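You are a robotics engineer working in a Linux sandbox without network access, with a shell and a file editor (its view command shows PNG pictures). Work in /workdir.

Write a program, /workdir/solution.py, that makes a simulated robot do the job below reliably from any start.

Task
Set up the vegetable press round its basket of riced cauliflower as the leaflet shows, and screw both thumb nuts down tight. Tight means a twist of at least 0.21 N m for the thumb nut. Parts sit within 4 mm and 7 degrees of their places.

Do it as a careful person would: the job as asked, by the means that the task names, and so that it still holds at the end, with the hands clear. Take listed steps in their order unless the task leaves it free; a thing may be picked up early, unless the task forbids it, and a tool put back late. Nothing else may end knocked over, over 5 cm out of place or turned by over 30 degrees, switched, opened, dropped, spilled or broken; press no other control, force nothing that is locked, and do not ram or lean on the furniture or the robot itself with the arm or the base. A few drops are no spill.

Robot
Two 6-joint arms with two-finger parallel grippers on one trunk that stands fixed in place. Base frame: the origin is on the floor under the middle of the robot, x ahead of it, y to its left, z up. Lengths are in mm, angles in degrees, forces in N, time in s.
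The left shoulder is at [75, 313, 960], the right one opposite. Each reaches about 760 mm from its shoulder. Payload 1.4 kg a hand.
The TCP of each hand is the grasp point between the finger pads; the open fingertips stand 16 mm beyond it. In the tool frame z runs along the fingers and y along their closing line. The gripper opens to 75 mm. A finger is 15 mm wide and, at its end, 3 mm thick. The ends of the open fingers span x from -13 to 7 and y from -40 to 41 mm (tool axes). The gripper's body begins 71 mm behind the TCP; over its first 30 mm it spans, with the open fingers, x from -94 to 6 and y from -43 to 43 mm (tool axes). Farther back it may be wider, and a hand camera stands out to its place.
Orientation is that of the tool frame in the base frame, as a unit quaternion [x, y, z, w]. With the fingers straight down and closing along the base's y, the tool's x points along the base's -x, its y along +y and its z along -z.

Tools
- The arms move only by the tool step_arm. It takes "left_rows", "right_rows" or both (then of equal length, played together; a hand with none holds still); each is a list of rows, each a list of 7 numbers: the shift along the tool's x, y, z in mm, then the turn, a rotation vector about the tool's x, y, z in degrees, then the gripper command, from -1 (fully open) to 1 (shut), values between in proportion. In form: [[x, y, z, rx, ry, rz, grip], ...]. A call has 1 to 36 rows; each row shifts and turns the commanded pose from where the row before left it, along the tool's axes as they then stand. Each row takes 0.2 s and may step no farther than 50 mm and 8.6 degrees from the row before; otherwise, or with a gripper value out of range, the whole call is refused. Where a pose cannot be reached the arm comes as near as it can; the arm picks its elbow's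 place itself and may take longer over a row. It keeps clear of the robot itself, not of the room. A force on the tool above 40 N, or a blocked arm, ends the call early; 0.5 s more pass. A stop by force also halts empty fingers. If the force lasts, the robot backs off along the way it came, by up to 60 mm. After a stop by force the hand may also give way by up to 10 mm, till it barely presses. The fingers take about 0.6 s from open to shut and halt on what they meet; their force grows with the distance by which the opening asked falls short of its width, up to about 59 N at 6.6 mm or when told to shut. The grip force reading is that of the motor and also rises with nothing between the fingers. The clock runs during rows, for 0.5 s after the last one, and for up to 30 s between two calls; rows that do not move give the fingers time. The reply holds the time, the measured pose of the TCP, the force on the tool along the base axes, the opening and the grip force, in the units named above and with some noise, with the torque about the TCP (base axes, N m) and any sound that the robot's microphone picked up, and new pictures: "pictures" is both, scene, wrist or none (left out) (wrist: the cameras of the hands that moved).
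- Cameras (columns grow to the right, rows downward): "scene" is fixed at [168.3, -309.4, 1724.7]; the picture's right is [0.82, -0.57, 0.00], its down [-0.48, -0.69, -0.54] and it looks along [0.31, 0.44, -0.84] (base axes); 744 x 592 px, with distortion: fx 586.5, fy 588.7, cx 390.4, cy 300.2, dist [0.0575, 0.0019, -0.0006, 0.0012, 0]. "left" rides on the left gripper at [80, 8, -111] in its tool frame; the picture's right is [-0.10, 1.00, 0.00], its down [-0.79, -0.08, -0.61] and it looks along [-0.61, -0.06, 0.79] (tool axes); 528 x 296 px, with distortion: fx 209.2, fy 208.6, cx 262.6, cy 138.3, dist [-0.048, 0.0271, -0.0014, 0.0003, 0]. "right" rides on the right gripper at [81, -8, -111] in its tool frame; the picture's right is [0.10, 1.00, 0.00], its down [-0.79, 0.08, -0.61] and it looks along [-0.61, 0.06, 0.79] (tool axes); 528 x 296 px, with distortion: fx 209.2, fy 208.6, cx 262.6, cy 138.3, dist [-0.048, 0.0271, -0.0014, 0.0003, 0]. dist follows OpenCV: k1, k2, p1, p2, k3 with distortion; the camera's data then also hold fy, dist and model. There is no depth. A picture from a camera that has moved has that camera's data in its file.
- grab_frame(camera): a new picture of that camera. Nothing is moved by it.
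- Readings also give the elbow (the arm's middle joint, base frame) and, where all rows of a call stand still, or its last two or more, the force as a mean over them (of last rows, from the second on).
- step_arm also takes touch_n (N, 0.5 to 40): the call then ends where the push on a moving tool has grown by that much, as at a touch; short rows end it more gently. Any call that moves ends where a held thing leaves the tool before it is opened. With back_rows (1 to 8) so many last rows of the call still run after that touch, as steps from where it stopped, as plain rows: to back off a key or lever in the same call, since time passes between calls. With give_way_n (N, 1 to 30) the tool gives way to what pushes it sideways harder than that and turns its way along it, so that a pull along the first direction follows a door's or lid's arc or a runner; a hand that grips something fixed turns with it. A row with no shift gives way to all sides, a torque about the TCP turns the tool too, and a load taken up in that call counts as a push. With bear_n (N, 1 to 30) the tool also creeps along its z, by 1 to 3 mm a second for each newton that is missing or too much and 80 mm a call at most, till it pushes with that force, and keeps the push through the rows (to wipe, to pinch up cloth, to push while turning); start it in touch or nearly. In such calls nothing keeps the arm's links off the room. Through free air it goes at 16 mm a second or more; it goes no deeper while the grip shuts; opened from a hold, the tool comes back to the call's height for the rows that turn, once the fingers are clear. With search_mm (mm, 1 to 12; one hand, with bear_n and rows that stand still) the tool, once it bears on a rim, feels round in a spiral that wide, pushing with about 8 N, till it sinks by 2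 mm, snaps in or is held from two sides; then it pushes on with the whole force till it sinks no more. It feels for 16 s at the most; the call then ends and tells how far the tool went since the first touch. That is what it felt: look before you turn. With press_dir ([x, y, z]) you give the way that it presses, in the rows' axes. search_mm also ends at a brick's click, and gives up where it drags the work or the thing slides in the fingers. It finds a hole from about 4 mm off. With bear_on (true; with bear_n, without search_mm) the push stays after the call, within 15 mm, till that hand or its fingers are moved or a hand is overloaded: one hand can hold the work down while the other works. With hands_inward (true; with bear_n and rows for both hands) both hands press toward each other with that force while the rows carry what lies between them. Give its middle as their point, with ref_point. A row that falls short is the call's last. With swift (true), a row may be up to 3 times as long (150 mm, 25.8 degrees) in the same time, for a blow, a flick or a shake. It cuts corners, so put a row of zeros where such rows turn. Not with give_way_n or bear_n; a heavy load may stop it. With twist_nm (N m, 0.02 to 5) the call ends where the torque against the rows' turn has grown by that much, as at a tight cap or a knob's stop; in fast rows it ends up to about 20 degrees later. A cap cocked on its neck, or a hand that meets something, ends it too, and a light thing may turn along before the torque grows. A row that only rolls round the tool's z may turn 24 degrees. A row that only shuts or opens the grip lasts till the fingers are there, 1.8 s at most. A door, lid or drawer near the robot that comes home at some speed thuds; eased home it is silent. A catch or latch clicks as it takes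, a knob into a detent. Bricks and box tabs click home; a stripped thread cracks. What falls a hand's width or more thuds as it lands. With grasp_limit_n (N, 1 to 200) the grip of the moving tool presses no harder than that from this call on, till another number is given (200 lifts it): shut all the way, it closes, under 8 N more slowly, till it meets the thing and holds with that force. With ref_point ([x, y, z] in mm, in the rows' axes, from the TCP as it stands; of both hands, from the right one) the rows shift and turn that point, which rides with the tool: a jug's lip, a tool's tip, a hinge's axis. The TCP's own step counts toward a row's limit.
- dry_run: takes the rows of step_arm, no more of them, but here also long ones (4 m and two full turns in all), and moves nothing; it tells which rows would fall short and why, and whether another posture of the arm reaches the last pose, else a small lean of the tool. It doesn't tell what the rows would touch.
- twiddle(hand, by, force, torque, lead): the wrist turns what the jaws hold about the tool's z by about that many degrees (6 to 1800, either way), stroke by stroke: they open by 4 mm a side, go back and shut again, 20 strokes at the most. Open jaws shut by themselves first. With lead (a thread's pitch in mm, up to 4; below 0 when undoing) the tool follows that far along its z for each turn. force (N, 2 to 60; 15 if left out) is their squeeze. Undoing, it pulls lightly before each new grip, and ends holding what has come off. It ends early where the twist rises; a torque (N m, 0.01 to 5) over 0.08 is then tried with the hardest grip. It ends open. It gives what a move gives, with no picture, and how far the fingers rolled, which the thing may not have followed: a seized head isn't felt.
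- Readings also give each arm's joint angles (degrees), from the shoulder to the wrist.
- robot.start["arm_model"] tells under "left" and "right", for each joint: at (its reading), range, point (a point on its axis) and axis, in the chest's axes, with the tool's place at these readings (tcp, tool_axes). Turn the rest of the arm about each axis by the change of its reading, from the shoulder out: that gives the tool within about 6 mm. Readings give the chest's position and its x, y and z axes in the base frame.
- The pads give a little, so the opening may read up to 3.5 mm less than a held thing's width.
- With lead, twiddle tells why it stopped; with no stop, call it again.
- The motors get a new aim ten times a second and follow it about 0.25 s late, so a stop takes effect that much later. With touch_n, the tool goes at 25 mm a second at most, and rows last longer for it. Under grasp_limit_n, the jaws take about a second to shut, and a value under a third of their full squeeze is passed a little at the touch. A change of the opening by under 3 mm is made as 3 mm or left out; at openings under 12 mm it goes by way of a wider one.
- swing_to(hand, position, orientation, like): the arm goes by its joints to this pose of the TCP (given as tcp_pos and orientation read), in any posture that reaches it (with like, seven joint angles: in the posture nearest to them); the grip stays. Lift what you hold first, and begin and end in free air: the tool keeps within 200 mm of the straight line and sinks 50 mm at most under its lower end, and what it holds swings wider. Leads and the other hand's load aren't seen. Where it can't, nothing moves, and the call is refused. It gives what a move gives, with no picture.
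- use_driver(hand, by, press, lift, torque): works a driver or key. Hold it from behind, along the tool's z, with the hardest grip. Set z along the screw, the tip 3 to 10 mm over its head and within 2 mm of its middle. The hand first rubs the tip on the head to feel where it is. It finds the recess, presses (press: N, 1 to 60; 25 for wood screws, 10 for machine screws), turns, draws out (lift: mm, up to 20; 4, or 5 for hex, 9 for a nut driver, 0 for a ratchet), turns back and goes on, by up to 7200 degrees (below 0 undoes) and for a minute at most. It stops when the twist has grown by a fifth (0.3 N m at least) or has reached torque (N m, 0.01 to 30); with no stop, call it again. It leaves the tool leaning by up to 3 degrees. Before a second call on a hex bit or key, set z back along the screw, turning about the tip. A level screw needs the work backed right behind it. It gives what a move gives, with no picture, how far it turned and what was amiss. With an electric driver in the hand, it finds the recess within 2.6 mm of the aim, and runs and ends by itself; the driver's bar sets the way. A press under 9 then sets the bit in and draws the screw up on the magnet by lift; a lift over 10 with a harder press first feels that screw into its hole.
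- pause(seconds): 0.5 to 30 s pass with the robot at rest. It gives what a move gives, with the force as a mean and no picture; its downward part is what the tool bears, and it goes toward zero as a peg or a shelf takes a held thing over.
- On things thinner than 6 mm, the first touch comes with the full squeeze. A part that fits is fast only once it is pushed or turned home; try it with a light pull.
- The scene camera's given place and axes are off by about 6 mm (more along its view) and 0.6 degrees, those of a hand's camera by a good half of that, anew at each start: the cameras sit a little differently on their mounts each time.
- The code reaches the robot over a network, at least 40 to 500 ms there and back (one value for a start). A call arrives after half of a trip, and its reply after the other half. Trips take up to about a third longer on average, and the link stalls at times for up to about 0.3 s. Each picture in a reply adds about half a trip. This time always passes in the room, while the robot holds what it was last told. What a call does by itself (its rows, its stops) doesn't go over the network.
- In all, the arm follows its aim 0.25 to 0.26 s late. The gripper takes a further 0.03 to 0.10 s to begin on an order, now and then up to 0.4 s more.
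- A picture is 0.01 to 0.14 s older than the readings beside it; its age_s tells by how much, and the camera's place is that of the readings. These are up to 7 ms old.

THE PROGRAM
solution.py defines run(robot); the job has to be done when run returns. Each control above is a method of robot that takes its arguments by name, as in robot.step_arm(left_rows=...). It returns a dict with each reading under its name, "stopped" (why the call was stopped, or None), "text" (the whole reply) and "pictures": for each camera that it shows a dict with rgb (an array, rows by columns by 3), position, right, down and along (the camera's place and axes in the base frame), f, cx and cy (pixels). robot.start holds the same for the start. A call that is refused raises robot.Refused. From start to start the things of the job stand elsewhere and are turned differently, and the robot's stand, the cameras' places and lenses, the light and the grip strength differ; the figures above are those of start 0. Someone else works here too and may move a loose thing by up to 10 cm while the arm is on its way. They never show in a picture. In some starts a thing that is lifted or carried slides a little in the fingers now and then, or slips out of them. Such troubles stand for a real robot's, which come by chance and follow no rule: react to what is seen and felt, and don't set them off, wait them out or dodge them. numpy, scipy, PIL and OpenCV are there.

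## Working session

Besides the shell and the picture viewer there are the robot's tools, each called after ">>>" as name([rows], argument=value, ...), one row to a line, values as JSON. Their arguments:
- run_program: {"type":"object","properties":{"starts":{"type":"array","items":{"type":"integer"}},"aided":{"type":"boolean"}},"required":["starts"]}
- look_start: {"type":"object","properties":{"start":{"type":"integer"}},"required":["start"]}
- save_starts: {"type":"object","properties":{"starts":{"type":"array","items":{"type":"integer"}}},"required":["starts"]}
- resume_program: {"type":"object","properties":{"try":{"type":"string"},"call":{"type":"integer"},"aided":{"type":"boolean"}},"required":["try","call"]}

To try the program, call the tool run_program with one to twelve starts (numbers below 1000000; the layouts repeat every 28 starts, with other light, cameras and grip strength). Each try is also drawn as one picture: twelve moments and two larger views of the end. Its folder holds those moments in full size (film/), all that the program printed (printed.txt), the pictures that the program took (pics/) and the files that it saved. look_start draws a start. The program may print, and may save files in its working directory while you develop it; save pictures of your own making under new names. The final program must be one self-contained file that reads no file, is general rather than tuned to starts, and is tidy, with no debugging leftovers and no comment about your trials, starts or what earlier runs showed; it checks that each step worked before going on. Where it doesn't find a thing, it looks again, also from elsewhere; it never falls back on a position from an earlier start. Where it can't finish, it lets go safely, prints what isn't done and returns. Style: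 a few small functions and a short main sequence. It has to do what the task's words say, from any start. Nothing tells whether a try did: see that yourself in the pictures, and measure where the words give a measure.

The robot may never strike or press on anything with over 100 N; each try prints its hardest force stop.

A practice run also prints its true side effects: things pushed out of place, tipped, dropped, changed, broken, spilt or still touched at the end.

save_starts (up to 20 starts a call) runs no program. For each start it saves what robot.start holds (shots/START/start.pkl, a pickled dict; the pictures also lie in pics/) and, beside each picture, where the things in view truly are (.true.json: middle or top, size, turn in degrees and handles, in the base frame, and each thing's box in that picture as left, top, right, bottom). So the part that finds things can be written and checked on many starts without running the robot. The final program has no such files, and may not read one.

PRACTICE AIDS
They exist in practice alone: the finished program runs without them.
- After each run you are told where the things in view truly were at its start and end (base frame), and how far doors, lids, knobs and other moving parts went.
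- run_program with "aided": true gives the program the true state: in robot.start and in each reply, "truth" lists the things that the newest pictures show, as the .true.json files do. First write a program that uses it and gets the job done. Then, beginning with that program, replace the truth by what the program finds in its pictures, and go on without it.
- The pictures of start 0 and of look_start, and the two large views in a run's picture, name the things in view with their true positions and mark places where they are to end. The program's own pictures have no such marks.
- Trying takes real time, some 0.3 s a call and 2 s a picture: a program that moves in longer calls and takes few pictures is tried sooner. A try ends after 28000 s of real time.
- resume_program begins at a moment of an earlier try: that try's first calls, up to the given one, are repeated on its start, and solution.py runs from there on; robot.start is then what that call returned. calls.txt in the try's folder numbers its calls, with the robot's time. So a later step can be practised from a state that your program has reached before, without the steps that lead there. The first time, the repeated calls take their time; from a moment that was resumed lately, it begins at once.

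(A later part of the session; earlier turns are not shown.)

```bash
cd /workdir; cat src/d_bench.py src/e_plan.py
```

```text
# ---------------------------------------------------------------- the bench

# Poses of the left tool (x, y, yaw, tilt) high above everything; the right one's are their mirror images.
LOOKOUTS = [(230, 200, 20, 18), (250, 170, -15, 18), (280, 200, -70, 24), (260, 260, -40, 17), (250, 300, 0, 16)]
SURE = .55  # the likeness of a part from afar that needs no closer look
LOOSE_SPREAD = np.array([4, 4, 4, 3, 3, 3])


def lookout(arm, x, y, yaw, tilt):
    return frame(x, arm.side * y, 1050, pitch=180 - tilt, yaw=arm.side * yaw)


class Bench:
    """The two arms and what they have found out about the things on the table."""

    def __init__(self, robot):
        self.arms = left, right = Arm(robot, 'left'), Arm(robot, 'right')
        left.other, right.other = right, left
        self.furniture = [Thing('stand', frame())]
        self.base, self.boards, self.loose, self.fitted = None, [], [], []
        self.disturbed = False  # whether the last fitted part may have been knocked out of its seat

    @property
    def things(self):
        return self.slabs + self.loose + self.fitted

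    @property
    def slabs(self):
        return [self.base] + self.boards

    def besides(self, part):
        return [thing for thing in self.furniture + self.things if thing is not part]

    def obstacles(self, arm):
        return self.besides(arm.load) + [arm.other]

    def move(self, arm, goal):
        arm.follow(arm.route(goal, self.obstacles(arm)))

    def park(self, arm):
        """Takes the arm up and back, and aside if the press stands before it."""
        aside = np.clip((arm.side * self.base.pose[1, 3] - 80) / 3, 0, 60)
        goal = arm.root @ frame(yaw=arm.side * aside) @ inv(arm.root) @ lookout(arm, *LOOKOUTS[-1])
        if norm(step_between(arm.pose, goal)) > 30:
            self.move(arm, goal)

    def nearer_arm(self, point):
        """The arm that is nearer to the point, with the other one out of its way."""
        arm = self.arms[int(point[1] < 0)]
        self.park(arm.other)
        return arm

    def viewpoints(self, arm, target, distance, freedom):
        """Free poses of the tool from which its camera faces the target; with more freedom they are farther off and more askance."""
        draw, count = RNG.uniform, 1200 * freedom ** 2
        poses = frame(pitch=180 - draw(-10, 60, count), yaw=heading(target - arm.root[:3, 3]) + draw(-80, 80, count))
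        poses = poses @ frame(roll=draw(-15, 15, count) * freedom)
        aims = arm.mount @ frame(roll=draw(10, 19, count) * 170 / distance, pitch=draw(-14, 14, count) * freedom)
        poses[:, :3, 3] = target - (poses @ aims @ frame(z=distance * (1 + draw(0, 1, count) ** (2 / freedom))))[:, :3, 3]
        return poses[(arm.gaps(poses, self.obstacles(arm), OPEN).min(1) > 26 - 4 * freedom) & (poses[:, 2, 3] > TABLE + 75)]

    def watch(self, arm, target, distance, earlier=()):
        """Moves the arm's camera to a clear view of the target that differs from the earlier views."""
        for freedom in (1, 2, 3):
            poses = self.viewpoints(arm, target, distance, freedom)
            if len(poses) < 3 * (3 - freedom):
                continue
            rays = (poses @ arm.mount)[:, :3, 3] - target
            lengths = norm(rays, axis=1)
            rays /= lengths[:, None]
            sight = target + rays[:, None] * np.arange(50, distance, 12)[:, None]
            merit = np.min([obstacle.distance(sight) for obstacle in self.obstacles(arm)], (0, 2)).clip(-15, 15) / 20 - lengths / distance
            merit += 2 * rays[:, 2].clip(0, .6) - norm(poses[:, :3, 3] - arm.pose[:3, 3], axis=1) / 1500
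            for view in earlier:
                before = view.camera[:3, 3] - target
                merit += norm(np.cross(rays, before / norm(before)), axis=1) * 1.5 / len(earlier)
            for pose in poses[np.argsort(-merit)[:2]]:
                with suppress(Failed):
                    self.move(arm, pose)
                    arm.set_opening(OPEN)
                    return arm.look()
        raise Failed(f'the {arm.name} hand finds no place to look from')

    def look_out(self, turn):
        """Views of the whole table from high above, with the hands turned outwards by that much."""
        views = []
        for arm in self.arms:
            for place in LOOKOUTS:
                arm.follow([lookout(arm, *np.add(place, [0, 2 * turn, turn, 0]))])
                views.append(arm.look())
        return views

    def find_slabs(self):
        """Looks from high above, from elsewhere if need be, until the base and the boards are found; returns the views."""
        views = []
        for arm in self.arms:
            arm.follow([frame(*arm.pose[:2, 3], 1050, pitch=155), lookout(arm, *LOOKOUTS[-1])])
        for turn in (0, 12, 24):
            views += self.look_out(turn)
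            with suppress(Failed):
                self.find_base(views)
                self.find_furniture(views)
                return views
        raise Failed('the base and the boards are not all to be seen')

    def find_base(self, views):
        """Finds the red base, and from it how far the arms' readings are off."""
        own = {arm: [view for view in views if view.arm is arm] for arm in self.arms}
        for arm in self.arms:
            arm.errors[:] = 0
            calibrate_mount(arm, own[arm])
        self.base = Thing('base', slab_poses(views, 'base', np.arange(-90, 90, 4))[0])
        poses = [calibrate_roughly(arm, own[arm], self.base) for arm in self.arms]
        self.base.pose = stepped(poses[0], step_between(*poses) / 2)
        for arm, pose in zip(self.arms, poses):
            arm.errors[6:12] = step_between(arm.root, self.base.pose @ inv(pose) @ arm.root)
            calibrate_colours(arm, own[arm], self.base)
        calibrate(self.arms, views, [self.base], [], (3, 3, 2, 2, 1.5, 1.5))

    def find_furniture(self, views):
        """Finds the green boards on both sides, the leaflet behind the left one, and how far to the right the room may end."""
        self.boards = []
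        for side in (1, -1):
            poses = slab_poses(views, 'board', np.arange(-44, 45, 4), lambda grid: side * grid[..., 1] > side * self.base.pose[1, 3])
            edges = outline(SHAPES['board'], np.array([0, 0, 300]), 25)
            supports = sum(view.support(inv(view.camera) @ poses, edges, 3).sum(1) for view in views)
            boards = Thing('board', poses[0]), Thing('board', poses[supports.argmax()])
            self.boards.append(max(boards, key=lambda board: slide_into_place(views, board, [15, 15, 4], np.repeat([6, 4, 2, 1], 2))))
        leaflet = Thing('leaflet', self.boards[0].pose @ frame(195, pitch=31))
        slide_into_place(views, leaflet, [15, 25, 4], np.repeat([9, 6, 4, 2, 1], 2))
        self.furniture += [leaflet, Thing('wall', self.boards[1].pose @ frame(y=-390))]

    def look_over(self):
        """Views of the press, of both boards and of the table round them."""
        views = []
        for arm, board in zip(self.arms, self.boards):
            self.park(arm.other)
            for count in range(4):
                views.append(self.watch(arm, self.base.pose[:3, 3] + [0, 0, 50], 290, views[-1 - count:]))
            for x, y in ((-130, -100), (30, -100), (170, -100), (130, 70), (0, 150), (-110, 80)):
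                views.append(self.watch(arm, (board.pose @ [x, arm.side * y, 10, 1])[:3], 250, views[-1:]))
        return views

    def survey(self):
        """Looks over the table, first from above and then from closer by, and finds all the parts."""
        views = self.find_slabs()
        self.furniture.append(Thing('unseen parts', frame(600, 0, TABLE)))
        views += self.look_over()
        self.furniture.pop()
        calibrate(self.arms, views, self.slabs, self.slabs, (5, 4, 3, 3))
        calibrate(self.arms, views, self.slabs, self.slabs, (3, 2, 2, 1.5, 1.5))
        guesses = [self.guess(name, views, self.places) for name in LEANS for _ in range(1 + (name in PAIRED))]
        for likely, part in guesses:
            if likely < SURE and not self.inspect(part):
                self.seek(part, views, 3)

    @property
    def places(self):
        """Points all over the part of the table where things may lie."""
        grid = table_grid(7, TABLE)
        return grid[np.min([slab.distance(grid) for slab in self.slabs], 0) < 150]

    def guess(self, name, views, places):
        """Adds the likeliest such part near the places to the loose ones; returns its likeness and the part."""
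        likely, pose = spot(views, name, places, self.slabs, self.furniture + self.things)
        self.loose.append(Thing(name, pose))
        return likely, self.loose[-1]

    def circle_round(self, target, distance, landmarks, count=2):
        """Views of the target from different sides, each corrected by the landmarks."""
        arm, views = self.nearer_arm(target), []
        for _ in range(count):
            views.append(self.watch(arm, target, distance, views))
            anchor(views[-1], landmarks, self.things)
        return views

    def inspect(self, part):
        """Looks closely at a part and corrects its pose; returns the views if each of them bears it out."""
        others = self.besides(part)
        for _ in range(3):
            views = self.circle_round(part.middle, part.viewing_distance, self.slabs)
            refine(views, part, others, LOOSE_SPREAD, (4, 3, 2, 1))
            guesses = [(likeness(views, part.name, part.centred[None], others, 1)[0], part.pose),
                       spot(views, part.name, part.middle + RNG.normal(0, 20 + part.radius / 1.5, (2500, 3)), self.slabs, others)]
            likely, part.pose = max(guesses, key=lambda guess: guess[0])
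            if likely < .35:
                return None
            match = refine(views, part, others, LOOSE_SPREAD / 2, (2, 1, 1))
            weakest = min(likeness([view], part.name, part.centred[None], others, 1.5) + matcher([view], part, others)(part.pose, 1) for view in views)
            if likely + match > .76 and weakest > .4:
                return views

    def seek(self, part, views, tries):
        """Inspects the places where the views make a part likeliest, one after the other; returns close views once it is found."""
        places = self.places
        for _ in range(tries):
            part.pose = spot(views, part.name, places, self.slabs, self.besides(part))[1]
            places = places[part.distance(places + [0, 0, 15]) > 20]
            if close_views := self.inspect(part):
                return close_views

    def locate(self, part):
        """Returns close views of a part. If it isn't where it was, it is sought nearby, and then everywhere."""
        last_seen = np.r_[part.middle[:2], TABLE + 20]
        views = self.inspect(part) or self.seek(part, self.circle_round(last_seen, 300, self.slabs, 3), 2)
        views = views or self.seek(part, self.look_over(), 4)
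        if not views:
            raise Failed(f'the {part.name} is not to be found')
        return views


# ---------------------------------------------------------------- planning how to hold and move a part

# How thick a part is where it is gripped, how high, how deep the fingers may reach beyond, and how far off its axis.
Grip = namedtuple('Grip', 'width heights depths asides alongs', defaults=((0,), (0,)))
GRIPS = {
    'drip pan': Grip(3.5, (24,), (12,), (66.2, -66.2)),
    'drain grid': Grip(4.2, (24,), (8,), (48.1, -48.1)),
    'basket': Grip(3, (74,), (16,), (43.5, -43.5)),
    'press plate': Grip(21, (26,), (6,)),
    'pusher block': Grip(42, (44,), (8,)),
    'cross bar': Grip(36, (12,), (4,), alongs=(0, 20, -20)),
    'spring': Grip(17, (26,), (6, 1.5)),
    'collar': Grip(22, (7.5,), (0,)),
    'thumb nut': Grip(32, (17, 14), (3,)),
}
PLAY = 12  # how much wider than a part the fingers open
BACK_OFF = frame(z=-30)
RELAY = 2.5  # putting a part down on its way weighs as much as this risk
Leg = namedtuple('Leg', 'risk arm hold goal')


def holds(name):
    """Poses of the part in the tool's frame in which it can be held, and their drawbacks."""
    grip = GRIPS[name]
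    tilt, height, depth, aside, along = combos(np.arange(-90, 141, 5), *grip[1:])
    tools = frame(along, aside, height, pitch=202 - tilt) @ frame(z=depth, pitch=-22) @ inv(PAD)
    return inv(tools), ((tilt - 22) / 70) ** 2 + abs(along) / 100 + (grip.depths[0] - depth + grip.heights[0] - height) / 15


def spins(part):
    """Turns that leave the part looking the same."""
    flips = (0, 180) if part.name in ('pusher block', 'cross bar', 'spring', 'collar') else (0,)
    flip, yaw = combos(flips, np.arange(0, 360, 180 if part.name == 'cross bar' else 10))
    return frame(z=part.height / 2, pitch=flip, yaw=yaw) @ frame(z=-part.height / 2)


def access(bench, arm, part, pose, rise, some_holds):
    """For each hold, the tool's best pose to lift the part by the rise from that pose, or to lower it there, and its risk."""
    obstacles = bench.besides(part) + [Thing(part.name, pose)]
    # A thin wall or a spring can be taken with the fingers canted: it lines up with them as they shut.
    spin, cant = combos(range(len(spins(part))), (0, 10, -10, 20, -20) if pose is part.pose and GRIPS[part.name].width < 20 else 0)
    tools = pose @ spins(part)[spin] @ inv(some_holds)[:, None] @ frame(z=8, roll=cant) @ frame(z=-8)
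    gaps, free = np.full(tools.shape[:2] + (3,), 999.), (tools[..., 2, 2] < .2) & (arm.spare(tools) > 1)
    for way in (tools, frame(z=rise) @ tools, tools @ BACK_OFF, frame(z=rise / 2) @ tools):
        if free.any():
            gaps[free] = np.minimum(gaps[free], arm.gaps(way[free], obstacles, GRIPS[part.name].width + PLAY))
            free &= (gaps > [6, 3, -1.5]).all(-1)
    risks = np.where(free, np.exp(-gaps.clip(-5) / [30, 12, 3]) @ [2, 2, 1.3] + abs(cant) / 20, np.inf)
    return tools[np.arange(len(tools)), risks.argmin(1)], risks.min(1)


def rests(bench, part, count):
    """Free, level places on and between the boards where the part can be put down."""
    draw, (left, right) = RNG.uniform, (board.pose for board in bench.boards)
    pitch = RNG.choice((0, 0, min(LEANS[part.name], key=lambda angle: abs(angle - lean(part.pose)))), 1000)
    poses = stepped(left, draw(-.1, 1.1, (1000, 1)) * step_between(left, right)) @ frame(draw(-110, 80, 1000), pitch=pitch, yaw=draw(0, 360, 1000))
    points = np.hstack([carry(poses, part.skin()) + shift for shift in np.transpose(combos((-12, 12), (-12, 12), 0))])
    floors = ground(points, bench.slabs)
    lifts = (floors - points[..., 2]).max(1)
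    room = np.min([thing.distance(points + np.outer(lifts, [0, 0, 1])[:, None]) for thing in [bench.base] + bench.loose if thing is not part], (0, 2))
    return (frame(z=lifts) @ poses)[(np.ptp(floors, 1) == 0) & (room > 15)][:count]


def first_leg(bench, part, stations, rise):
    """The first leg of the least risky way by which the part gets to the last station, from that high above it."""
    (some_holds, drawbacks), poses = holds(part.name), [part.pose, *stations]
    found = [[access(bench, arm, part, pose, rise if pose is poses[-1] else 30, some_holds) for arm in bench.arms] for pose in poses]
    risks = np.array([[risk for _, risk in row] for row in found])
    # A small part rights itself if it is let go a little askew, as if it were in a neighbouring hold.
    askew = norm(step_between(*(some_holds[k] for k in combos(*2 * [range(len(some_holds))]))), axis=1).reshape(len(some_holds), -1)
    changes = np.where(askew < (17 if part.size < 25 else 1), (askew / 15) ** 2, np.inf) + risks[..., None, :]
    legs = risks[:, None] + np.concatenate([changes[:-1].min(-1) + RELAY, risks[-1:]]) + drawbacks
    for hold in part.failed_holds:
        legs[0] += .6 * np.exp(-(norm(step_between(hold, some_holds), axis=1) / 20) ** 2)
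    onward = np.r_[np.full(len(stations), np.inf), 0]
    for _ in range(3):
        onward[1:-1] = (legs.min((2, 3)) + onward).min(1)[1:-1]
    totals = legs[0] + onward[:, None, None]
    station, arm, hold = np.unravel_index(totals.argmin(), totals.shape)
    goal = found[station][arm][0][changes[station, arm, hold].argmin()] @ some_holds[hold]
    return Leg(totals.min(), bench.arms[arm], some_holds[hold], goal if station < len(stations) else None)


class Seat:
    """A part's place in the press. Heights are those of its foot above the table."""

    def __init__(self, bench, name, x, mouth, bottom):
        self.bench, self.name, self.x, self.mouth, self.bottom = bench, name, x, mouth, bottom
        self.safe = max(bottom, mouth - 30)  # from here on the part finds its way by itself
        self.rise = mouth - self.safe + 12

    def at(self, height):
        return self.bench.base.pose @ frame(self.x, 0, height)

    def leg(self, part, relays=0):
        return first_leg(self.bench, part, [*rests(self.bench, part, relays), self.at(self.safe)], self.rise)


# The leaflet's steps: how high each part's foot is where it first meets the press, and in its place.
STEPS = {'drip pan': (36, 30), 'drain grid': (51, 34), 'basket': (58, 40), 'press plate': (111, 90), 'pusher block': (124, 100),
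         'cross bar': (235, 160), 'spring': (235, 178), 'collar': (235, 213.5), 'thumb nut': (235, 229.5)}
PAIRED = 'spring', 'collar', 'thumb nut'


def seats_for(bench, name):
    return [Seat(bench, name, x, *STEPS[name]) for x in ((ROD_X, -ROD_X) if name in PAIRED else (0,))]
```

```bash
cd /workdir; cat src/f_work.py
```

```text
# ---------------------------------------------------------------- handling the parts

HELD_SPREAD = np.array([4, 4, 4, 4, 6, 1.5])
# The ways in which a part can turn and slide between the pads, and how unlikely each one is.
TURNS, SHIFTS = np.r_[-90:-30:10, -30:31:3, 40:91:10][:, None], np.r_[-32:-8:2, -8:8, 8:33:2]
SLIDES = combos(SHIFTS, 0, SHIFTS)
SLIPS = PAD @ frame(*SLIDES, pitch=TURNS) @ inv(PAD)
SLIP_DOUBTS = .045 * np.log1p((norm(SLIDES, axis=0) / 2.5) ** 2 + (TURNS / 6) ** 2)
PUSH = 3.5  # N with which a part is eased into its place


def take(bench, arm, part, hold, views):
    """Grips the part in that hold, after a last look from the hand itself, and lifts it."""
    width = GRIPS[part.name].width
    tool = access(bench, arm, part, part.pose, 30, hold[None])[0][0]
    grasp = inv(part.pose) @ tool
    bench.park(arm.other)
    arm.set_opening(width + PLAY)
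    bench.move(arm, tool @ BACK_OFF)
    view = arm.look()
    refine(views + [view], part, bench.things, LOOSE_SPREAD / 2, (2, 1, 1))
    if len(view.edges(part, bench.things)) > 40 and matcher([view], part, bench.things)(part.pose, 1) < .13:
        raise Failed(f'the {part.name} is no longer where it was')
    tool, arm.engaged = part.pose @ grasp, True
    above = tool @ frame(4 * tool[2, 0], 0, 4 * tool[2, 2])
    part.failed_holds.append(hold)
    arm.settle(above @ frame(z=-18), 2)
    arm.follow([above], pace=4)
    arm.settle(tool)
    if norm(step_between(arm.pose, tool)[:3]) > 5:
        raise Failed(f'the fingers do not get round the {part.name}')
    arm.set_opening(0)
    if not .85 * width - 1.5 < arm.width < width + 5:
        raise Failed(f'the fingers have not got hold of the {part.name}')
    arm.load, arm.origin, arm.hold = part, tool @ hold, frame(*step_between(arm.pose, tool)[:3].clip(-5, 5) * [1, 0, 1]) @ hold
    arm.follow([frame(z=30) @ tool], pace=10)
    part.failed_holds.clear()


def let_go(arm):
    """Opens the fingers a little and draws them back."""
    width, arm.load = max(arm.width, GRIPS[arm.load.name].width if arm.load else 0), None
    if not arm.opening:
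        arm.set_opening(min(width + PLAY, OPEN))
    arm.follow([arm.pose @ BACK_OFF], pace=10)
    arm.engaged = False


def lower(arm, tool, step):
    """Lowers the load step by step towards that pose of the tool, easing it on where it sticks; returns the way that is left."""
    left, push = (arm.pose - tool)[2, 3], 0
    while left > 1:
        arm.follow([frame(z=left - 2 if push else max(left - step, -1.5)) @ tool], pace=2, push=push)
        before, left = left, min(left, (arm.pose - tool)[2, 3])
        stuck = left > before - 1
        if stuck and push:
            break
        push = PUSH * stuck
    if arm.push:
        arm.follow([frame(z=left - 1) @ tool], push=0)
    return left


def put_down(bench, arm, goal):
    """Sets the load down on the table or on a board, about as the goal tells."""
    points = carry(goal, arm.load.skin())
    tool = frame(z=(ground(points, bench.slabs) - points[:, 2]).max()) @ goal @ inv(arm.hold)
    bench.move(arm, frame(z=30) @ tool)
    arm.settle(frame(z=8) @ tool)
    lower(arm, tool, 4)
    let_go(arm)


def weigh_slips(views, arm, hold, things):
    """How well the views bear out each of the slips of a load from that hold; the last view is the arm's own."""
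    tool, scores = views[-1].camera @ inv(arm.mount), np.zeros(SLIPS.shape[:2])
    for poses, score in zip(tool @ SLIPS @ hold, scores):
        part = Thing(arm.load.name, poses[len(poses) // 2])
        for view in views:
            if len(edges := view.edges(part, things)):
                pixels = view.project(carry(inv(view.camera) @ part.pose, edges[:, :3]))
                weights = 1 / np.exp(-(cdist(pixels, pixels) / 2) ** 2).sum(1)
                score += view.support(inv(view.camera) @ poses, edges, 1, part.name == 'spring') @ weights / (8 + weights.sum())
    return scores


def align(bench, arm, goal, gripped):
    """Brings the load to the goal over the press; both hands' views of the two tell how it has slipped since it was gripped."""
    part, views, scores = arm.load, [], None
    bench.move(arm, frame(z=10) @ goal @ inv(arm.hold))
    for attempt in range(4):
        own = arm.look()
        earlier, views = views, [own]
        with suppress(Failed):
            views.insert(0, bench.watch(arm.other, part.pose[:3, 3], part.viewing_distance + 20, earlier[:-1] + [own, own]))
        for view in views:
            anchor(view, [bench.base], bench.things)
        latest = weigh_slips(views, arm, gripped, bench.things) - SLIP_DOUBTS
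        scores = (scores + latest) / 2 if attempt else latest
        slip = SLIPS.reshape(-1, 4, 4)[scores.argmax()]
        if lean(slip) > 25:
            if attempt:
                raise Failed(f'the {part.name} has turned in the fingers')
            continue
        for view in earlier[:-1]:
            view.camera = own.camera @ inv(earlier[-1].camera) @ view.camera  # as if it had moved along with the load
        part.pose = own.camera @ inv(arm.mount) @ slip @ gripped
        refine(earlier[:-1] + views, part, bench.things, HELD_SPREAD * min(part.size / 70, 1), (3, 3, 2, 2, 1, 1, 1))
        change, arm.hold = step_between(arm.pose @ arm.hold, part.pose), inv(arm.pose) @ part.pose
        if attempt and norm(change * [1, 1, 1, .5, .5, 0]) < 2.5:
            break
        arm.settle(goal @ inv(arm.hold), 2)
    bench.park(arm.other)


def feel_in(arm, tool, depth, tries, reach=1.5):
    """Tries the likeliest spots round that pose of the tool, one by one; returns the pose at which the load sinks in by the depth, if any."""
    shifts = np.stack(combos(*2 * [np.arange(-4, 4.1, .25) * reach]), 1)
    odds, drift = np.exp(-norm(shifts, axis=1) / reach), np.zeros(2)
    for _ in range(tries):
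        shift = shifts[(np.exp(-(cdist(shifts, shifts) / reach) ** 2) @ odds).argmax()]
        above = frame(*(shift - drift)) @ tool
        arm.settle(frame(z=3) @ above, 1)
        left = lower(arm, frame(z=-depth - 2) @ above, 5)
        reached = (arm.pose - tool)[:2, 3]
        if left < 2:
            return frame(*reached) @ tool
        for rise in (4, 7):
            arm.follow([frame(z=rise) @ above], push=0)
            if (arm.pose - tool)[2, 3] > -1:
                break
        else:
            return frame(*reached) @ tool  # the load is caught
        odds *= 1 - .85 * np.exp(-(norm(shifts - reached, axis=1) / reach) ** 4)
        drift += (reached - shift) / 2


def set_in(bench, arm, seat):
    """Lowers the load into its seat as far as the hand can follow it, and lets go."""
    part, gripped, depth = arm.load, arm.hold, seat.mouth - seat.bottom
    tool = access(bench, arm, part, seat.at(seat.safe), seat.rise, gripped[None])[0][0]
    mouth = frame(z=seat.mouth - seat.safe) @ tool @ gripped
    for tries in (5, 8, 16):
        align(bench, arm, frame(z=8) @ mouth, gripped)
        tool = feel_in(arm, mouth @ inv(arm.hold), min(7, .65 * depth), tries)
        if tool is not None:
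            break
    else:
        raise Failed(f'the {part.name} does not go in')
    way = frame(z=-np.linspace(0, depth, 16)) @ tool
    free = (arm.gaps(np.array([way, way @ BACK_OFF]), bench.obstacles(arm), arm.width + PLAY) > [6, 6, 0]).all((0, 2))
    with suppress(Failed):
        lower(arm, frame(z=-max(depth * (free.cumprod().sum() - 1) / 15, seat.mouth - seat.safe)) @ tool, 7)
    let_go(arm)


def sits_at(bench, part, place):
    """Looks whether the part sits at about that place in the press, and notes where it is seen."""
    part.pose, sway = place, 1 + (part.name in PAIRED)  # the cross bar's ends go up and down until the nuts hold them
    views = bench.circle_round(part.middle, part.viewing_distance + 20, [bench.base])
    match = refine(views, part, bench.things, LOOSE_SPREAD * [.5, .5, 1, .7, .7, .3], (4, 3, 2, 1))
    return match > .2 and norm((part.pose - place)[:3, 3] / [1, 1, sway]) < 5 and lean(part.pose) < 6


def free_hand(bench, arm):
    """Puts down what the hand still holds, or draws the fingers back from what they were about to take."""
    if arm.load:
        arm.follow([frame(z=15) @ arm.pose], pace=5)
        choices = [access(bench, arm, arm.load, pose, 30, arm.hold[None]) for pose in (arm.origin, *rests(bench, arm.load, 10))]
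        put_down(bench, arm, min(choices, key=lambda choice: choice[1])[0][0] @ arm.hold)
    elif arm.engaged:
        let_go(arm)


def move_on(bench, part, seat):
    """Takes a loose part to its seat or, where no one hold will do for that, to a better place to take it from."""
    views = bench.locate(part)
    leg = seat.leg(part)
    if leg.risk > RELAY + .5:
        leg = seat.leg(part, 14)
    if leg.risk == np.inf:
        raise Failed(f'neither hand can take the {part.name} to its place')
    take(bench, leg.arm, part, leg.hold, views)
    if leg.goal is None:
        bench.disturbed = True
        set_in(bench, leg.arm, seat)
        bench.disturbed = False
    else:
        put_down(bench, leg.arm, leg.goal)


def fit_part(bench, part, seat):
    """Tells whether the part is seen in its seat, and moves it on if it isn't. After a mishap at the press, the part before it is checked first."""
    place = seat.at(seat.bottom)
    if norm((part.pose - place)[:2, 3]) < 25 and any(sits_at(bench, part, place) for _ in range(2)):
        part.pose = place
        return True
    if bench.disturbed and bench.fitted:
        bench.disturbed = False
        bench.loose.append(bench.fitted.pop())
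        install(bench, bench.loose[-1])
    move_on(bench, part, seat)
    return False


def persist(bench, step, part, target, tries):
    """Repeats a step, each time with empty hands, until it tells that it is done or keeps failing in the same way."""
    troubles = []
    for _ in range(tries):
        try:
            for arm in bench.arms:
                free_hand(bench, arm)
            if step(bench, part, target):
                return
        except Failed as trouble:
            troubles.append(str(trouble))
            if troubles.count(str(trouble)) > 5:
                raise
            print(f'Trying again: {trouble}.')
    raise Failed(f'the {part.name} does not get into its place')


def install(bench, part):
    persist(bench, fit_part, part, part.seat, 12)
    bench.loose.remove(part)
    bench.fitted.append(part)


def fit_parts(bench, name):
    """Does one step of the leaflet; of a pair, each part goes to the rod that suits it better."""
    parts, seats = [part for part in bench.loose if part.name == name], seats_for(bench, name)
    if len(seats) > 1:
        seats = min(seats, seats[::-1], key=lambda order: sum(min(seat.leg(part).risk, 2 * RELAY) for part, seat in zip(parts, order)))
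    for part, seat in zip(parts, seats):
        part.seat = seat
        install(bench, part)


# ---------------------------------------------------------------- the thumb nuts

PITCH, THREAD = 1.25, 8.3  # the rods' pitch, and how far a nut runs down until it is tight
TIGHT = .34  # N m beyond the usual twist of the running nut, which holds the joints' friction


def swing(bench, arm, nut):
    """The longest run of poses, 5 degrees apart, in which the hand can turn the nut clockwise."""
    some_holds, drawbacks = holds(nut.name)
    tools = frame(*nut.pose[:3, 3], yaw=np.arange(0, -720, -5)) @ inv(some_holds)[:, None]
    gaps = arm.gaps(np.array([tools, frame(z=-THREAD) @ tools, tools @ BACK_OFF]), bench.besides(nut), GRIPS[nut.name].width + PLAY)
    free = (gaps[:2] > [30, 15, 3]).all((0, -1)) & (gaps[2] > 3).all(-1)
    runs = free.cumsum(1) - np.maximum.accumulate(free.cumsum(1) * ~free, 1)
    best, last = np.unravel_index((runs - 30 * drawbacks[:, None]).argmax(), runs.shape)
    return tools[best, last + 1 - runs[best, last]:last + 1]


def stroke(arm, way, step, twists):
    """Grips the nut and turns it along the way, noting the twist after each step; returns the poses passed and whether it is tight."""
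    width = GRIPS['thumb nut'].width
    arm.settle(way[0], 1.5)
    arm.set_opening(0)
    if abs(arm.width - width) > 5:
        raise Failed('the fingers have not got hold of the thumb nut')
    for end in range(1 + step, len(way) + 1, step):
        arm.follow(way[end - step:end][::-3][::-1], push=0)
        twists.append(arm.reading('wrist_torque')[2])
        if tight := twists[-1] > np.median(twists) + TIGHT:
            break
    arm.set_opening(width + PLAY)
    return way[:end], tight


def screw(bench, nut, travel, gently):
    """Turns the nut down, stroke by stroke, by that travel or until it is tight; tells whether it is."""
    arm, way = max(((arm, swing(bench, arm, nut)) for arm in bench.arms), key=lambda choice: len(choice[1]))
    if len(way) < 6:
        raise Failed('neither hand has room to turn the thumb nut')
    passed, tight, poses_left, twists = way[:len(way) // 2], False, int(travel / PITCH * 72), [.15] * 5
    bench.park(arm.other)
    arm.set_opening(GRIPS[nut.name].width + PLAY)
    bench.move(arm, passed[-1] @ BACK_OFF)
    arm.engaged = True
    while poses_left > 4 and not tight:
        arm.follow(passed[::3][::-1])
        passed, tight = stroke(arm, way[:poses_left], 1 if gently else len(way[1:poses_left]), twists)
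        down, poses_left = frame(z=(1 - len(passed)) * PITCH / 72), poses_left + 1 - len(passed)
        way, passed, nut.pose = down @ way, down @ passed, down @ nut.pose
    let_go(arm)
    return tight


def run_down(bench, nut, place):
    """Turns the nut down to just above its last place; tells whether it is seen to have come down."""
    screw(bench, nut, (nut.pose - place)[2, 3] - 2, gently=False)
    return height_over(bench, nut, place) < 4.5


def tighten(bench, nut, place):
    """Screws the nut on until it is tight; tells whether it is, and is seen in its last place."""
    tight = screw(bench, nut, (nut.pose - place)[2, 3] + 2.5, gently=True)
    return height_over(bench, nut, place) < 2 and tight


def height_over(bench, nut, place):
    """Looks how far the nut has still to go down its rod to that place."""
    expected = nut.pose
    seen = sits_at(bench, nut, expected) or sits_at(bench, nut, frame(z=THREAD - 1) @ place)
    height = np.clip(((nut.pose if seen else expected) - place)[2, 3], 0, THREAD)
    nut.pose = frame(z=height) @ place
    return height


def tighten_nuts(bench):
    """Runs both nuts down to their collars, so that the bar stays level, and then screws each one tight."""
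    places = {part: frame(z=-THREAD) @ part.pose for part in bench.fitted if part.name == 'thumb nut'}
    for step in (run_down, tighten):
        for nut, place in places.items():
            persist(bench, step, nut, place, 4)
```

```bash
cd /workdir; cat dev.py; cat ed.py; cat tr.sh; cat p1.py; cat xdev.py; cat rec.py; ls runs | tail -12
```

```text
import os; os.environ["OMP_NUM_THREADS"]=os.environ["OPENBLAS_NUM_THREADS"]="1"
import glob,pickle,json,time,sys
for _f in sorted(glob.glob('/workdir/src/*.py')): exec(compile(open(_f).read(),_f,'exec'))
np.set_printoptions(suppress=True,linewidth=200,precision=2)
NAMES={'press base':'base','press basket':'basket','spring collar':'collar','parts board':'board','press leaflet':'leaflet'}
def true_things(lst):
    out=[]
    for t in lst:
        n=NAMES.get(t['name'],t['name'])
        T=frame(*t['centre'],yaw=t['yaw'],pitch=t['tilt'])@frame(z=-t['size'][2]/2)
        if n=='board': T=T@frame(yaw=90)
        if n=='leaflet': T=frame(*t['centre'][:2],740,yaw=t['yaw']+90)@frame(-95,pitch=31)
        if n in('base','board'): T[2,3]=740
        elif t['tilt']==0: T[2,3]=t['foot_top_z'][0]
        th=Thing(n,T);th.raw=t;out.append(th)
    return out
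def layout(i):
    T={}
    for c in ('scene','left','right'):
        for t in json.load(open(f'/workdir/shots/{i%28}/pics/000_{c}.true.json'))['things']: T[(t['name'],tuple(t['centre']))]=t
    return true_things(T.values())
class Fake:
    def __init__(s,i): s.start=pickle.load(open(f'/workdir/shots/{i}/start.pkl','rb'))
def load(run):
    p=glob.glob(f'/workdir/runs/{run}/log.pkl') or glob.glob(f'/workdir/runs/{run}*/log.pkl')
    L=pickle.load(open(p[0],'rb'))
    for n,k,o,t in L:
        if isinstance(o,dict) and o.get('pictures'):
            for c,p in o['pictures'].items(): p['rgb']=cv2.imdecode(p['rgb'],1)
    return L
def pics(L):
    out=[];last=L[0][2]
    for i,(n,k,o,t) in enumerate(L):
        if isinstance(o,dict) and 'left_tcp_pos' in o: last=o
        if isinstance(o,dict) and o.get('pictures'):
            for c,p in o['pictures'].items(): out.append(dict(p,cam=c,state=last,i=i,truth=o.get('truth')))
    return out
def mosaic(ims,cols,name,scale=1,labels=None):
    ims=[cv2.resize(np.ascontiguousarray(i),None,fx=scale,fy=scale,interpolation=cv2.INTER_CUBIC if scale>=1 else cv2.INTER_AREA) for i in ims]
    h=max(i.shape[0] for i in ims);w=max(i.shape[1] for i in ims)
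    rows=-(-len(ims)//cols); M=np.zeros((rows*h,cols*w,3),np.uint8)
    for k,i in enumerate(ims):
        if labels is not None:
            cv2.putText(i,str(labels[k]),(3,13),0,.45,(0,0,0),3,cv2.LINE_AA);cv2.putText(i,str(labels[k]),(3,13),0,.45,(255,255,0),1,cv2.LINE_AA)
        M[k//cols*h:k//cols*h+i.shape[0],k%cols*w:k%cols*w+i.shape[1]]=i
    cv2.imwrite('/workdir/v/'+name+'.png',M[:,:,::-1])
def overlay(v,items,centre=None,half=None,s=3):
    """items: (pose in camera, edges)"""
    if centre is None: u=np.zeros(2,int);size=(528*s,210*s)
    else: u=np.round(centre).astype(int)-half;size=(int(2*half*s),)*2
    im=cv2.warpAffine(v.picture['rgb'],np.array([[s,0,-u[0]*s],[0,s,-u[1]*s]],float),size,flags=cv2.INTER_CUBIC)
    for k,(P,E) in enumerate(items):
        for q in v.project(carry(P,E[:,:3])):
            if abs(q).max()<2000: cv2.circle(im,tuple(np.round((q-u)*s*16).astype(int).tolist()),12,[(0,255,255),(255,0,255),(255,255,0)][k%3],-1,cv2.LINE_AA,4)
    return im
cv2.setNumThreads(1)
class Log:
    def __init__(s,run):
        s.L=load(run);s.start=s.L[0][2] if s.L[0][2]['time']<5 else pickle.load(open(sorted(glob.glob(f'/workdir/runs/*_{run.split("_")[1]}/log.pkl'))[0],'rb'))[0][2];s.P=[p for p in pics(s.L) if p['cam']!='scene' and p['i']];s.arms={h:Arm(s,h) for h in('left','right')};s.n=int(run.split('start')[1]);s.arms['left'].other=s.arms['right'];s.arms['right'].other=s.arms['left']
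        lag={h:0 for h in s.arms};q={h:a.joints[0] for h,a in s.arms.items()};s.lag=[]
        for n,k,o,t in s.L:
            if 'left_tcp_pos' in o:
                for h,a in s.arms.items():
                    if h+'_rows' in k: a.reply=o;j=solve_joints(a.side,a.read_pose)[0];lag[h]=np.clip(lag[h]+q[h]-j,-SLACK[0],SLACK[0]);q[h]=j
            s.lag.append(dict(lag))
        for a in s.arms.values():
            f=f'/workdir/lab/bal_{s.n}_{a.name}.pkl'
            if os.path.exists(f): a.balance=pickle.load(open(f,'rb'))
    def view(s,p):
        a=s.arms[p['cam']];a.reply=a.other.reply=p['state'];a.lag[0]=s.lag[p['i']][p['cam']];return View(a,p)
def runs(p): return sorted([os.path.basename(d) for d in glob.glob(f'/workdir/runs/{p}_*') if os.path.exists(d+'/log.pkl')])
_x=open('/workdir/xdev.py').read();exec(_x[_x.index('def truth_frame'):_x.index('def resumed')])
def trace(run,first,last=None,hand=None):
    L=load(run)
    for i,(n,k,o,t) in list(enumerate(L))[first:last]:
        for h in ('left','right'):
            if (h+'_rows' in k or k.get('hand')==h) and hand in(None,h):
                print(i,h[0],len(k.get(h+'_rows',[])),*[f'{x}={y}' for x,y in k.items() if 'rows' not in x and x!='press_dir'],o[h+'_tcp_pos'],o[h+'_wrist_force'],o[h+'_width'],o['stopped'] or '')

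SURVEYS=['008_start0','015_start1','015_start2']+runs('025')+runs('026')+['008_start9','008_start16','008_start17','011_start8','015_start27']+runs('027')+runs('028')+runs('029')[2:]+[r for r in runs('031') if '218' not in r]
def surveyed(run):
    """bench without parts, survey views, true parts"""
    g=Log(run);arms=list(g.arms.values());N=[k for n,k,o,t in g.L if n=='note' and 'errors' in k]
    if N:
        b=Bench(g);T=[Thing(*x) for x in N[0]['things']];b.base=T[0];b.boards=T[1:3];b.furniture+=[Thing('leaflet', b.boards[0].pose @ frame(195, pitch=31))];E=N[0]['errors']
    else: b=restore(None,first_ck(run));E=[a.errors for a in b.arms]
    for a,e in zip(arms,E): a.errors=np.r_[e,0][:19] if run<'037' else e
    b.arms=arms;b.loose=[];V=[g.view(p) for p in g.P[:28 if run<'027' else 30]]
    if run<'025': calibrate(arms,V,b.things,b.things,(3,2,2,1.5))
    L=layout(g.n);M=truth_frame(b,L);T=[]
    for t in L:
        if t.name in GRIPS: t.pose=M@t.pose;T.append(t)
    return b,V,T
def seen_bench(i):
    b=Bench(Fake(i))
    if i==26:
        L=layout(i);b.base=L[0];b.boards=sorted([t for t in L if t.name=='board'],key=lambda t:-t.pose[1,3])
    else:
        L=[Thing(*x) for x in pickle.load(open(f'/workdir/seen/{i}.pkl','rb'))];b.base=L[0];b.boards=L[1:3]
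        for a,e in zip(b.arms,pickle.load(open(f'/workdir/seen/e{i}.pkl','rb'))): a.errors=np.r_[e,0][:19]
    b.loose=[t for t in L if t.name in GRIPS];b.furniture+=[t for t in L if t.name=='leaflet']+[Thing('wall', b.boards[-1].pose @ frame(y=-390))]
    return b
def calls(run): return [x for x in pickle.load(open(f'/workdir/runs/{run}/log.pkl','rb')) if x[0]!='note']
def tr2(run,a,b,off=0):
    L=calls(run)
    for i in range(a,b+1):
        n,k,o,t=L[i-off];h='left' if 'left_rows' in k else 'right';print(i,h[0],len(k[h+'_rows']),np.sum(k[h+'_rows'],0)[:6].round().astype(int),o[h+'_tcp_pos'],o[h+'_wrist_force'],o[h+'_width'],np.round(o[h+'_joint angles']).astype(int),(o['stopped'] or '')[:60])
def first_ck(run):
    n=run.split('start')[1]
    C=glob.glob(f'/workdir/runs/{run}/ck/*.pkl')
    return min(C,key=lambda p:int(os.path.basename(p)[:-4]))
def run_bench(run):
    g=Log(run);b=restore(None,first_ck(run))
    for a,o in zip(g.arms.values(),b.arms): a.errors=o.errors
    b.arms=list(g.arms.values());g.at={p['i']:p for p in g.P}
    return b,g
def notes(g,tag): return [k for n,k,o,t in g.L if n=='note' and k.get('shot')==tag]
def crop(v,c,r=30,size=110,items=()):
    q=carry(inv(v.camera),c[None]);half=int(r*209/q[0,2])+1
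    return overlay(v,[(inv(v.camera)@t.pose,v.edges(t,(),2)) for t in items],v.project(q)[0],half,size/2/half)
def labelled(run):
    b,V,T=surveyed(run);T=[]
    for n,P,m,tilt in pickle.load(open(f'/workdir/lab/{run}.pkl','rb')): t=Thing(n,P);t.m=m;t.tilt=tilt;T.append(t)
    return b,V,T
def rays(v):
    p=v.picture;u=np.dstack(np.meshgrid(np.arange(528.),np.arange(204.)))
    q=cv2.undistortPoints(u.reshape(-1,1,2),np.array([[p['f'],0,p['cx']],[0,p['fy'],p['cy']],[0,0,1]]),np.array(p['dist'])).reshape(204,528,2)
    return np.dstack([q,np.ones((204,528))])@v.camera[:3,:3].T
def silhouette(v,t,things,R):
    eye=v.camera[:3,3];d=t.middle-eye;U=R/norm(R,axis=2,keepdims=True);k=(U@d>np.sqrt(max(d@d-t.size**2,0)))&(v.clear>0);m=np.zeros(k.shape,bool)
    if k.sum()>3:
        P=eye+U[k]*(norm(d)+t.size);h=hidden(t.shape,carry(inv(t.pose),P),carry(inv(t.pose),eye[None])[0])
        m[k]=h&v.shows(eye+U[k]*(norm(d)-min(t.size,30)),[x for x in things if x is not t])
    return m
def thaw(d,joints,width,other,pic):
    a=Arm.__new__(Arm);a.__dict__.update(d);a.reply={a.name+'_width':width,a.name+'_orientation':[0,1,0,0],a.name+'_tcp_pos':[300,0,1000]};a.other=a
    v=View(a,pic);v.joints,v.other_arm=joints,other;return v
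def close_sets(ks):
    for k in ks:
        for run,c,T,nf,V in pickle.load(open(f'/workdir/lab/close{k}.pkl','rb')):
            T=[Thing(*x) for x in T];yield run,c,T[nf:nf+3],T[nf+3],T[:nf+3]+T[nf+4:],V
def pair_sets(out,ks,only=None):
    for k in ks:
        for run,c,T,E,W in pickle.load(open(f'/workdir/lab/{out}{k}.pkl','rb')):
            if only and T[0][0] not in only: continue
            T=[Thing(*x) for x in T];V=[thaw(*w) for w in W]
            for v,e in zip(V,E): v.error=e
            yield run,c,T[0],T[1:],V
def bench_at(run,call):
    """bench from the last checkpoint before the call, arms at that call's readings"""
    ck=max((p for p in glob.glob(f'/workdir/runs/{run}/ck/*') if int(os.path.basename(p)[:-4])<=call),key=lambda p:int(os.path.basename(p)[:-4]))
    b=restore(None,ck);o=calls(run)[call][2]
    for a in b.arms: a.reply=o;a.opening=a.width
    return b
def show_calls(run,cs,name='a',s=1,cols=3):
    g=Log(run);C=[x for x in g.L if x[0]!='note'];cs=[c for c in cs if C[c][2].get('pictures')]
    mosaic([list(C[c][2]['pictures'].values())[0]['rgb'] for c in cs],cols,name,s,[f"{c} {list(C[c][2]['pictures'])[0]}" for c in cs])
def shots_between(run,a,z,name='a',size=220,cols=6,r=35,tags=None):
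    g=Log(run);P={p['i']:p for p in g.P};C=np.cumsum([x[0]!='note' for x in g.L])-1;ims=[];labs=[]
    for n,k,o,t in g.L:
        if n=='note' and 'items' in k and a<=C[k['call']]<=z and (not tags or k['shot'] in tags):
            v=g.view(P[k['call']]);T=[Thing(*x) for x in k['items']];q=T[0].middle;half=int(max(r,T[0].size*1.3)*209/max(q[2],60))
            ims.append(overlay(v,[(t.pose,outline(t.shape,inv(t.pose)[:3,3],2+t.radius/40)) for t in T],v.project(q[None])[0].clip(-99,600),half,size/2/half));labs.append(f"{C[k['call']]} {k['shot']}")
    if name: mosaic(ims,cols,name,1,labs)
    return ims,labs
def many(L,cols=6,**k):
    R=[shots_between(*x,name=None,**k) for x in L];mosaic(sum([r[0] for r in R],[]),cols,'a',1,sum([r[1] for r in R],[]))
def episodes(only=None,part=0,of=1,pat='*'):
    for f in sorted(glob.glob(f'/workdir/lab/hold/{pat}.pkl'))[part::of]:
        for run,call,n,hold,T,pairs in pickle.load(open(f,'rb')):
            if only and n not in only: continue
            out=[]
            for P,E,W in pairs:
                V=[thaw(*w[:4],dict(w[4],rgb=cv2.imdecode(w[4]['rgb'],1))) for w in W]
                for v,e in zip(V,E): v.error=e
                out.append((P,V))
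            yield run,call,n,hold,[Thing(*x) for x in T],out
def stretch(joints): return (np.cos(np.radians(joints[..., 0])) * (151 - joints[..., 2]) - 88).clip(0) / 28
_je=Arm.joint_errors
def _old(s,q):
    if s.errors.shape[-1]==18: return _je(s,q)
    return solve_joints(s.side,stepped(s.root,s.errors[6:12])@inv(s.root)@links(s.side,q+s.errors[:6]+(s.errors[18]*stretch(q))[...,None]*[0,0,1,0,0,0])[-1])-q
Arm.joint_errors=_old
def new_bench(run,call):
    """bench at that call with the recalibrated arms; views by call number"""
    b=bench_at(run,call);g=Log(run);C=np.cumsum([x[0]!='note' for x in g.L])-1;at={C[p['i']]:p for p in g.P}
    if run<'037':
        E,T=pickle.load(open(f'/workdir/lab/cal/{run}.pkl','rb'));T=[Thing(*x) for x in T];W=T[0].pose@inv(b.base.pose);b.base,b.boards,b.furniture=T[0],T[1:3],T[3:]
        for t in b.loose+b.fitted: t.pose=W@t.pose
        for a,e in zip(b.arms,E): a.errors=e
    for a,o in zip(g.arms.values(),b.arms): a.errors,a.balance=o.errors,o.balance
    return b,lambda a,z=None:g.view(at[a]) if z is None else [g.view(at[c]) for c in range(a,z+1) if c in at]
def sub(f,a,b):
    f=f if '.' in f else sorted(__import__('glob').glob(f'/workdir/src/{f}*.py'))[0]
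    s=open(f).read(); assert s.count(a)==1,(f,a,s.count(a)); open(f,'w').write(s.replace(a,b))
def span(f,a,z,b):
    """replace from a up to (not including) z; z=None: to the end"""
    f=f if '.' in f else sorted(__import__('glob').glob(f'/workdir/src/{f}*.py'))[0]
    s=open(f).read(); assert s.count(a)==1,(f,a,s.count(a)); i=s.index(a); j=s.index(z,i+1) if z else len(s); open(f,'w').write(s[:i]+b+s[j:])
#!/bin/bash
# tr.sh RUN FROM TO [regex]
sed 's/  */ /g;s/\[ /[/g;s/ \]/]/g' runs/$1/trace.txt | awk -F'[][]' -v a=$2 -v b=$3 '$2>=a && $2<=b' | grep -E "${4:-.}" | sed 's/ err .*//;s/refine //' | cut -c1-${W:-150}
from dev import *
from scipy.optimize import linear_sum_assignment
for i in (range(int(sys.argv[1]),28,2) if len(sys.argv)==2 else map(int,sys.argv[2:])):
    b=seen_bench(i)
    s=f'{i:2d}';t0=time.time()
    for n in STEPS:
        S=seats_for(b,n);P=[t for t in b.loose if t.name==n];G=[[q.leg(p) for q in S] for p in P]
        for r,c in zip(*linear_sum_assignment(np.clip([[g.risk for g in row] for row in G],0,6))):
            part,seat,g=P[r],S[c],G[r][c];t=f" {n.split()[-1][:3]}{'' if lean(part.pose)<15 else round(lean(part.pose))}:"
            if g.risk<2.3: t=''
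            for k in range(3):
                if g.risk>RELAY+1: g=seat.leg(part,14)
                if t: t+=f"{g.arm.name[0]}{(180-np.degrees(np.arctan2(g.hold[2,0],g.hold[2,2]))+180)%360-180:.0f}/{g.risk:.1f},"
                if g.goal is None or g.risk>99: break
                part.pose=g.goal if lean(g.goal)>40 and lean(g.goal)<140 else frame(*Thing(n,g.goal).middle[:2],ground(g.goal[None,:3,3],b.slabs)[0],yaw=heading(g.goal[:,0]));g=seat.leg(part)
            s+=t;b.loose.remove(part);part.pose=seat.at(seat.bottom);b.fitted.append(part)
    print(s,f'{time.time()-t0:.0f}s',flush=True)
import pickle, time
np.set_printoptions(suppress=True,linewidth=200,precision=2)
NAMES={'press base':'base','press basket':'basket','spring collar':'collar','parts board':'board','press leaflet':'leaflet'}
def true_things(lst):
    out=[]
    for t in lst:
        n=NAMES.get(t['name'],t['name'])
        T=frame(*t['centre'],yaw=t['yaw'],pitch=t['tilt'])@frame(z=-t['size'][2]/2)
        if n=='board': T=T@frame(yaw=90)
        if n=='leaflet': T=frame(*t['centre'][:2],740,yaw=t['yaw']+90)@frame(-95,pitch=31)
        if n in('base','board'): T[2,3]=740
        elif t['tilt']==0: T[2,3]=t['foot_top_z'][0]
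        th=Thing(n,T);th.raw=t;out.append(th)
    return out
def layout(i):
    import json
    T={}
    for c in ('scene','left','right'):
        for t in json.load(open(f'/workdir/shots/{i%28}/pics/000_{c}.true.json'))['things']: T[(t['name'],tuple(t['centre']))]=t
    return true_things(T.values())
def say(a,t=''):
    o=a.reply
    print(f'[{a.robot.calls}]',t,a.name[0],a.pose[:3,3].round(1),o[a.name+'_wrist_force'],o[a.name+'_wrist_torque'],o[a.name+'_width'],o[a.name+'_gripper_force'],(o['stopped'] or '').split(':')[-1][:40],[l for l in o['text'].split('\n') if l and not l.startswith(('left','right','chest','time','stop'))] or '')
def run(robot):
    r=Rec(robot)
    try: main(r)
    finally: r.save()
def which(r):
    return min(range(28),key=lambda i:norm(layout(i)[0].pose[:2,3]-r.base.pose[:2,3])+sum(min(norm(t.pose[:2,3]-b.pose[:2,3]) for b in r.boards) for t in layout(i) if t.name=='board'))
def truth_frame(b,L):
    A=np.array([t.pose[:2,3] for t in [L[0]]+[t for t in L if t.name=='board']]);B=np.array([min([t.pose[:2,3] for t in [b.base]+b.boards],key=lambda q:norm(q-p)) for p in A])
    a,c=(A-A.mean(0))@[1,1j],(B-B.mean(0))@[1,1j]
    return frame(*B.mean(0),yaw=np.angle((c*a.conj()).sum(),True))@frame(*-A.mean(0))
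def seed(b,n):
    L=layout(n);M=truth_frame(b,L);b.loose=[Thing(t.name,M@t.pose) for t in L if t.name in GRIPS]
def checkpoint(b,tag):
    r=b.arms[0].robot;keep=[a.reply for a in b.arms]
    for a in b.arms: a.robot=None;a.reply={k:v for k,v in a.reply.items() if k!='pictures'}
    things=lambda L:[(t.name,t.pose) for t in L]
    S=dict(calls=r.calls,arms=[{k:v for k,v in a.__dict__.items() if k not in('other','load','robot')} for a in b.arms],loads=[b.loose.index(a.load) if a.load else None for a in b.arms],base=b.base.pose,**{k:things(getattr(b,k)) for k in('furniture','boards','loose','fitted')})
    for a,k in zip(b.arms,keep): a.robot=r;a.reply=k
    os.makedirs('ck',exist_ok=True);pickle.dump(S,open(f'ck/{r.calls}.pkl','wb'));print('CK',r.calls,tag)
def restore(r,path):
    S=pickle.load(open(path,'rb'));b=Bench.__new__(Bench);b.arms=(Arm.__new__(Arm),Arm.__new__(Arm));b.rng=np.random.default_rng(0);b.base=Thing('base',S['base'])
    for k in('furniture','boards','loose','fitted'): setattr(b,k,[Thing(*t) for t in S[k]])
    for a,o,d,l in zip(b.arms,b.arms[::-1],S['arms'],S['loads']): a.balance=np.ones(4,np.float32);a.push=0;a.engaged=False;a.origin=None;a.__dict__.update(d,robot=r,other=o,load=None if l is None else b.loose[l]);a.errors=np.r_[a.errors,0][:19] if path.split('runs/')[-1]<'037' else a.errors
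    b.disturbed=False
    for t in b.fitted: t.seat=min(seats_for(b,t.name),key=lambda s:norm(s.at(s.bottom)-t.pose))
    if r is not None: r.calls=S['calls']
    return b
def resumed(r):
    """the checkpoint whose readings are those of robot.start"""
    import glob
    if r.start['time']<5: return None
    def d(p):
        o=max((a['reply'] for a in pickle.load(open(p,'rb'))['arms']),key=lambda o:o['time'])
        return sum(norm(np.subtract(o[h+'_tcp_pos'],r.start[h+'_tcp_pos'])) for h in('left','right'))+abs(o['time']-r.start['time'])/5
    p=min(glob.glob('/workdir/runs/*/ck/*.pkl'),key=d);print('resumed',p[14:],round(d(p),1));return restore(r,p)
import pickle, time as _time, cv2 as _cv2
LIMIT=1500
class Rec:
    def __init__(s, robot):
        s.r=robot; s.start=robot.start; s.Refused=robot.Refused; s.log=[('start',{},s._pack(robot.start),_time.time())]; s.calls=0
    def _pack(s,o):
        if not isinstance(o,dict): return o
        o=dict(o)
        if o.get('pictures'):
            o['pictures']={c:{**p,'rgb':_cv2.imencode('.png',p['rgb'][:210])[1]} for c,p in o['pictures'].items()}
        return o
    def __getattr__(s,n):
        f=getattr(s.r,n)
        def g(**k):
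            if s.calls>LIMIT: raise SystemExit('LIMIT')
            o=f(**k); s.calls+=1; s.log.append((n,k,s._pack(o),_time.time())); return o
        return g
    def note(s,**k): s.log.append(('note',k,{},_time.time()))
    def save(s): pickle.dump(s.log,open('log.pkl','wb'))
035_start305
035_start306
035_start307
035_start318
036_start289
036_start296
036_start304
036_start307
036_start313
036_start319
036_start322
036_start325
```

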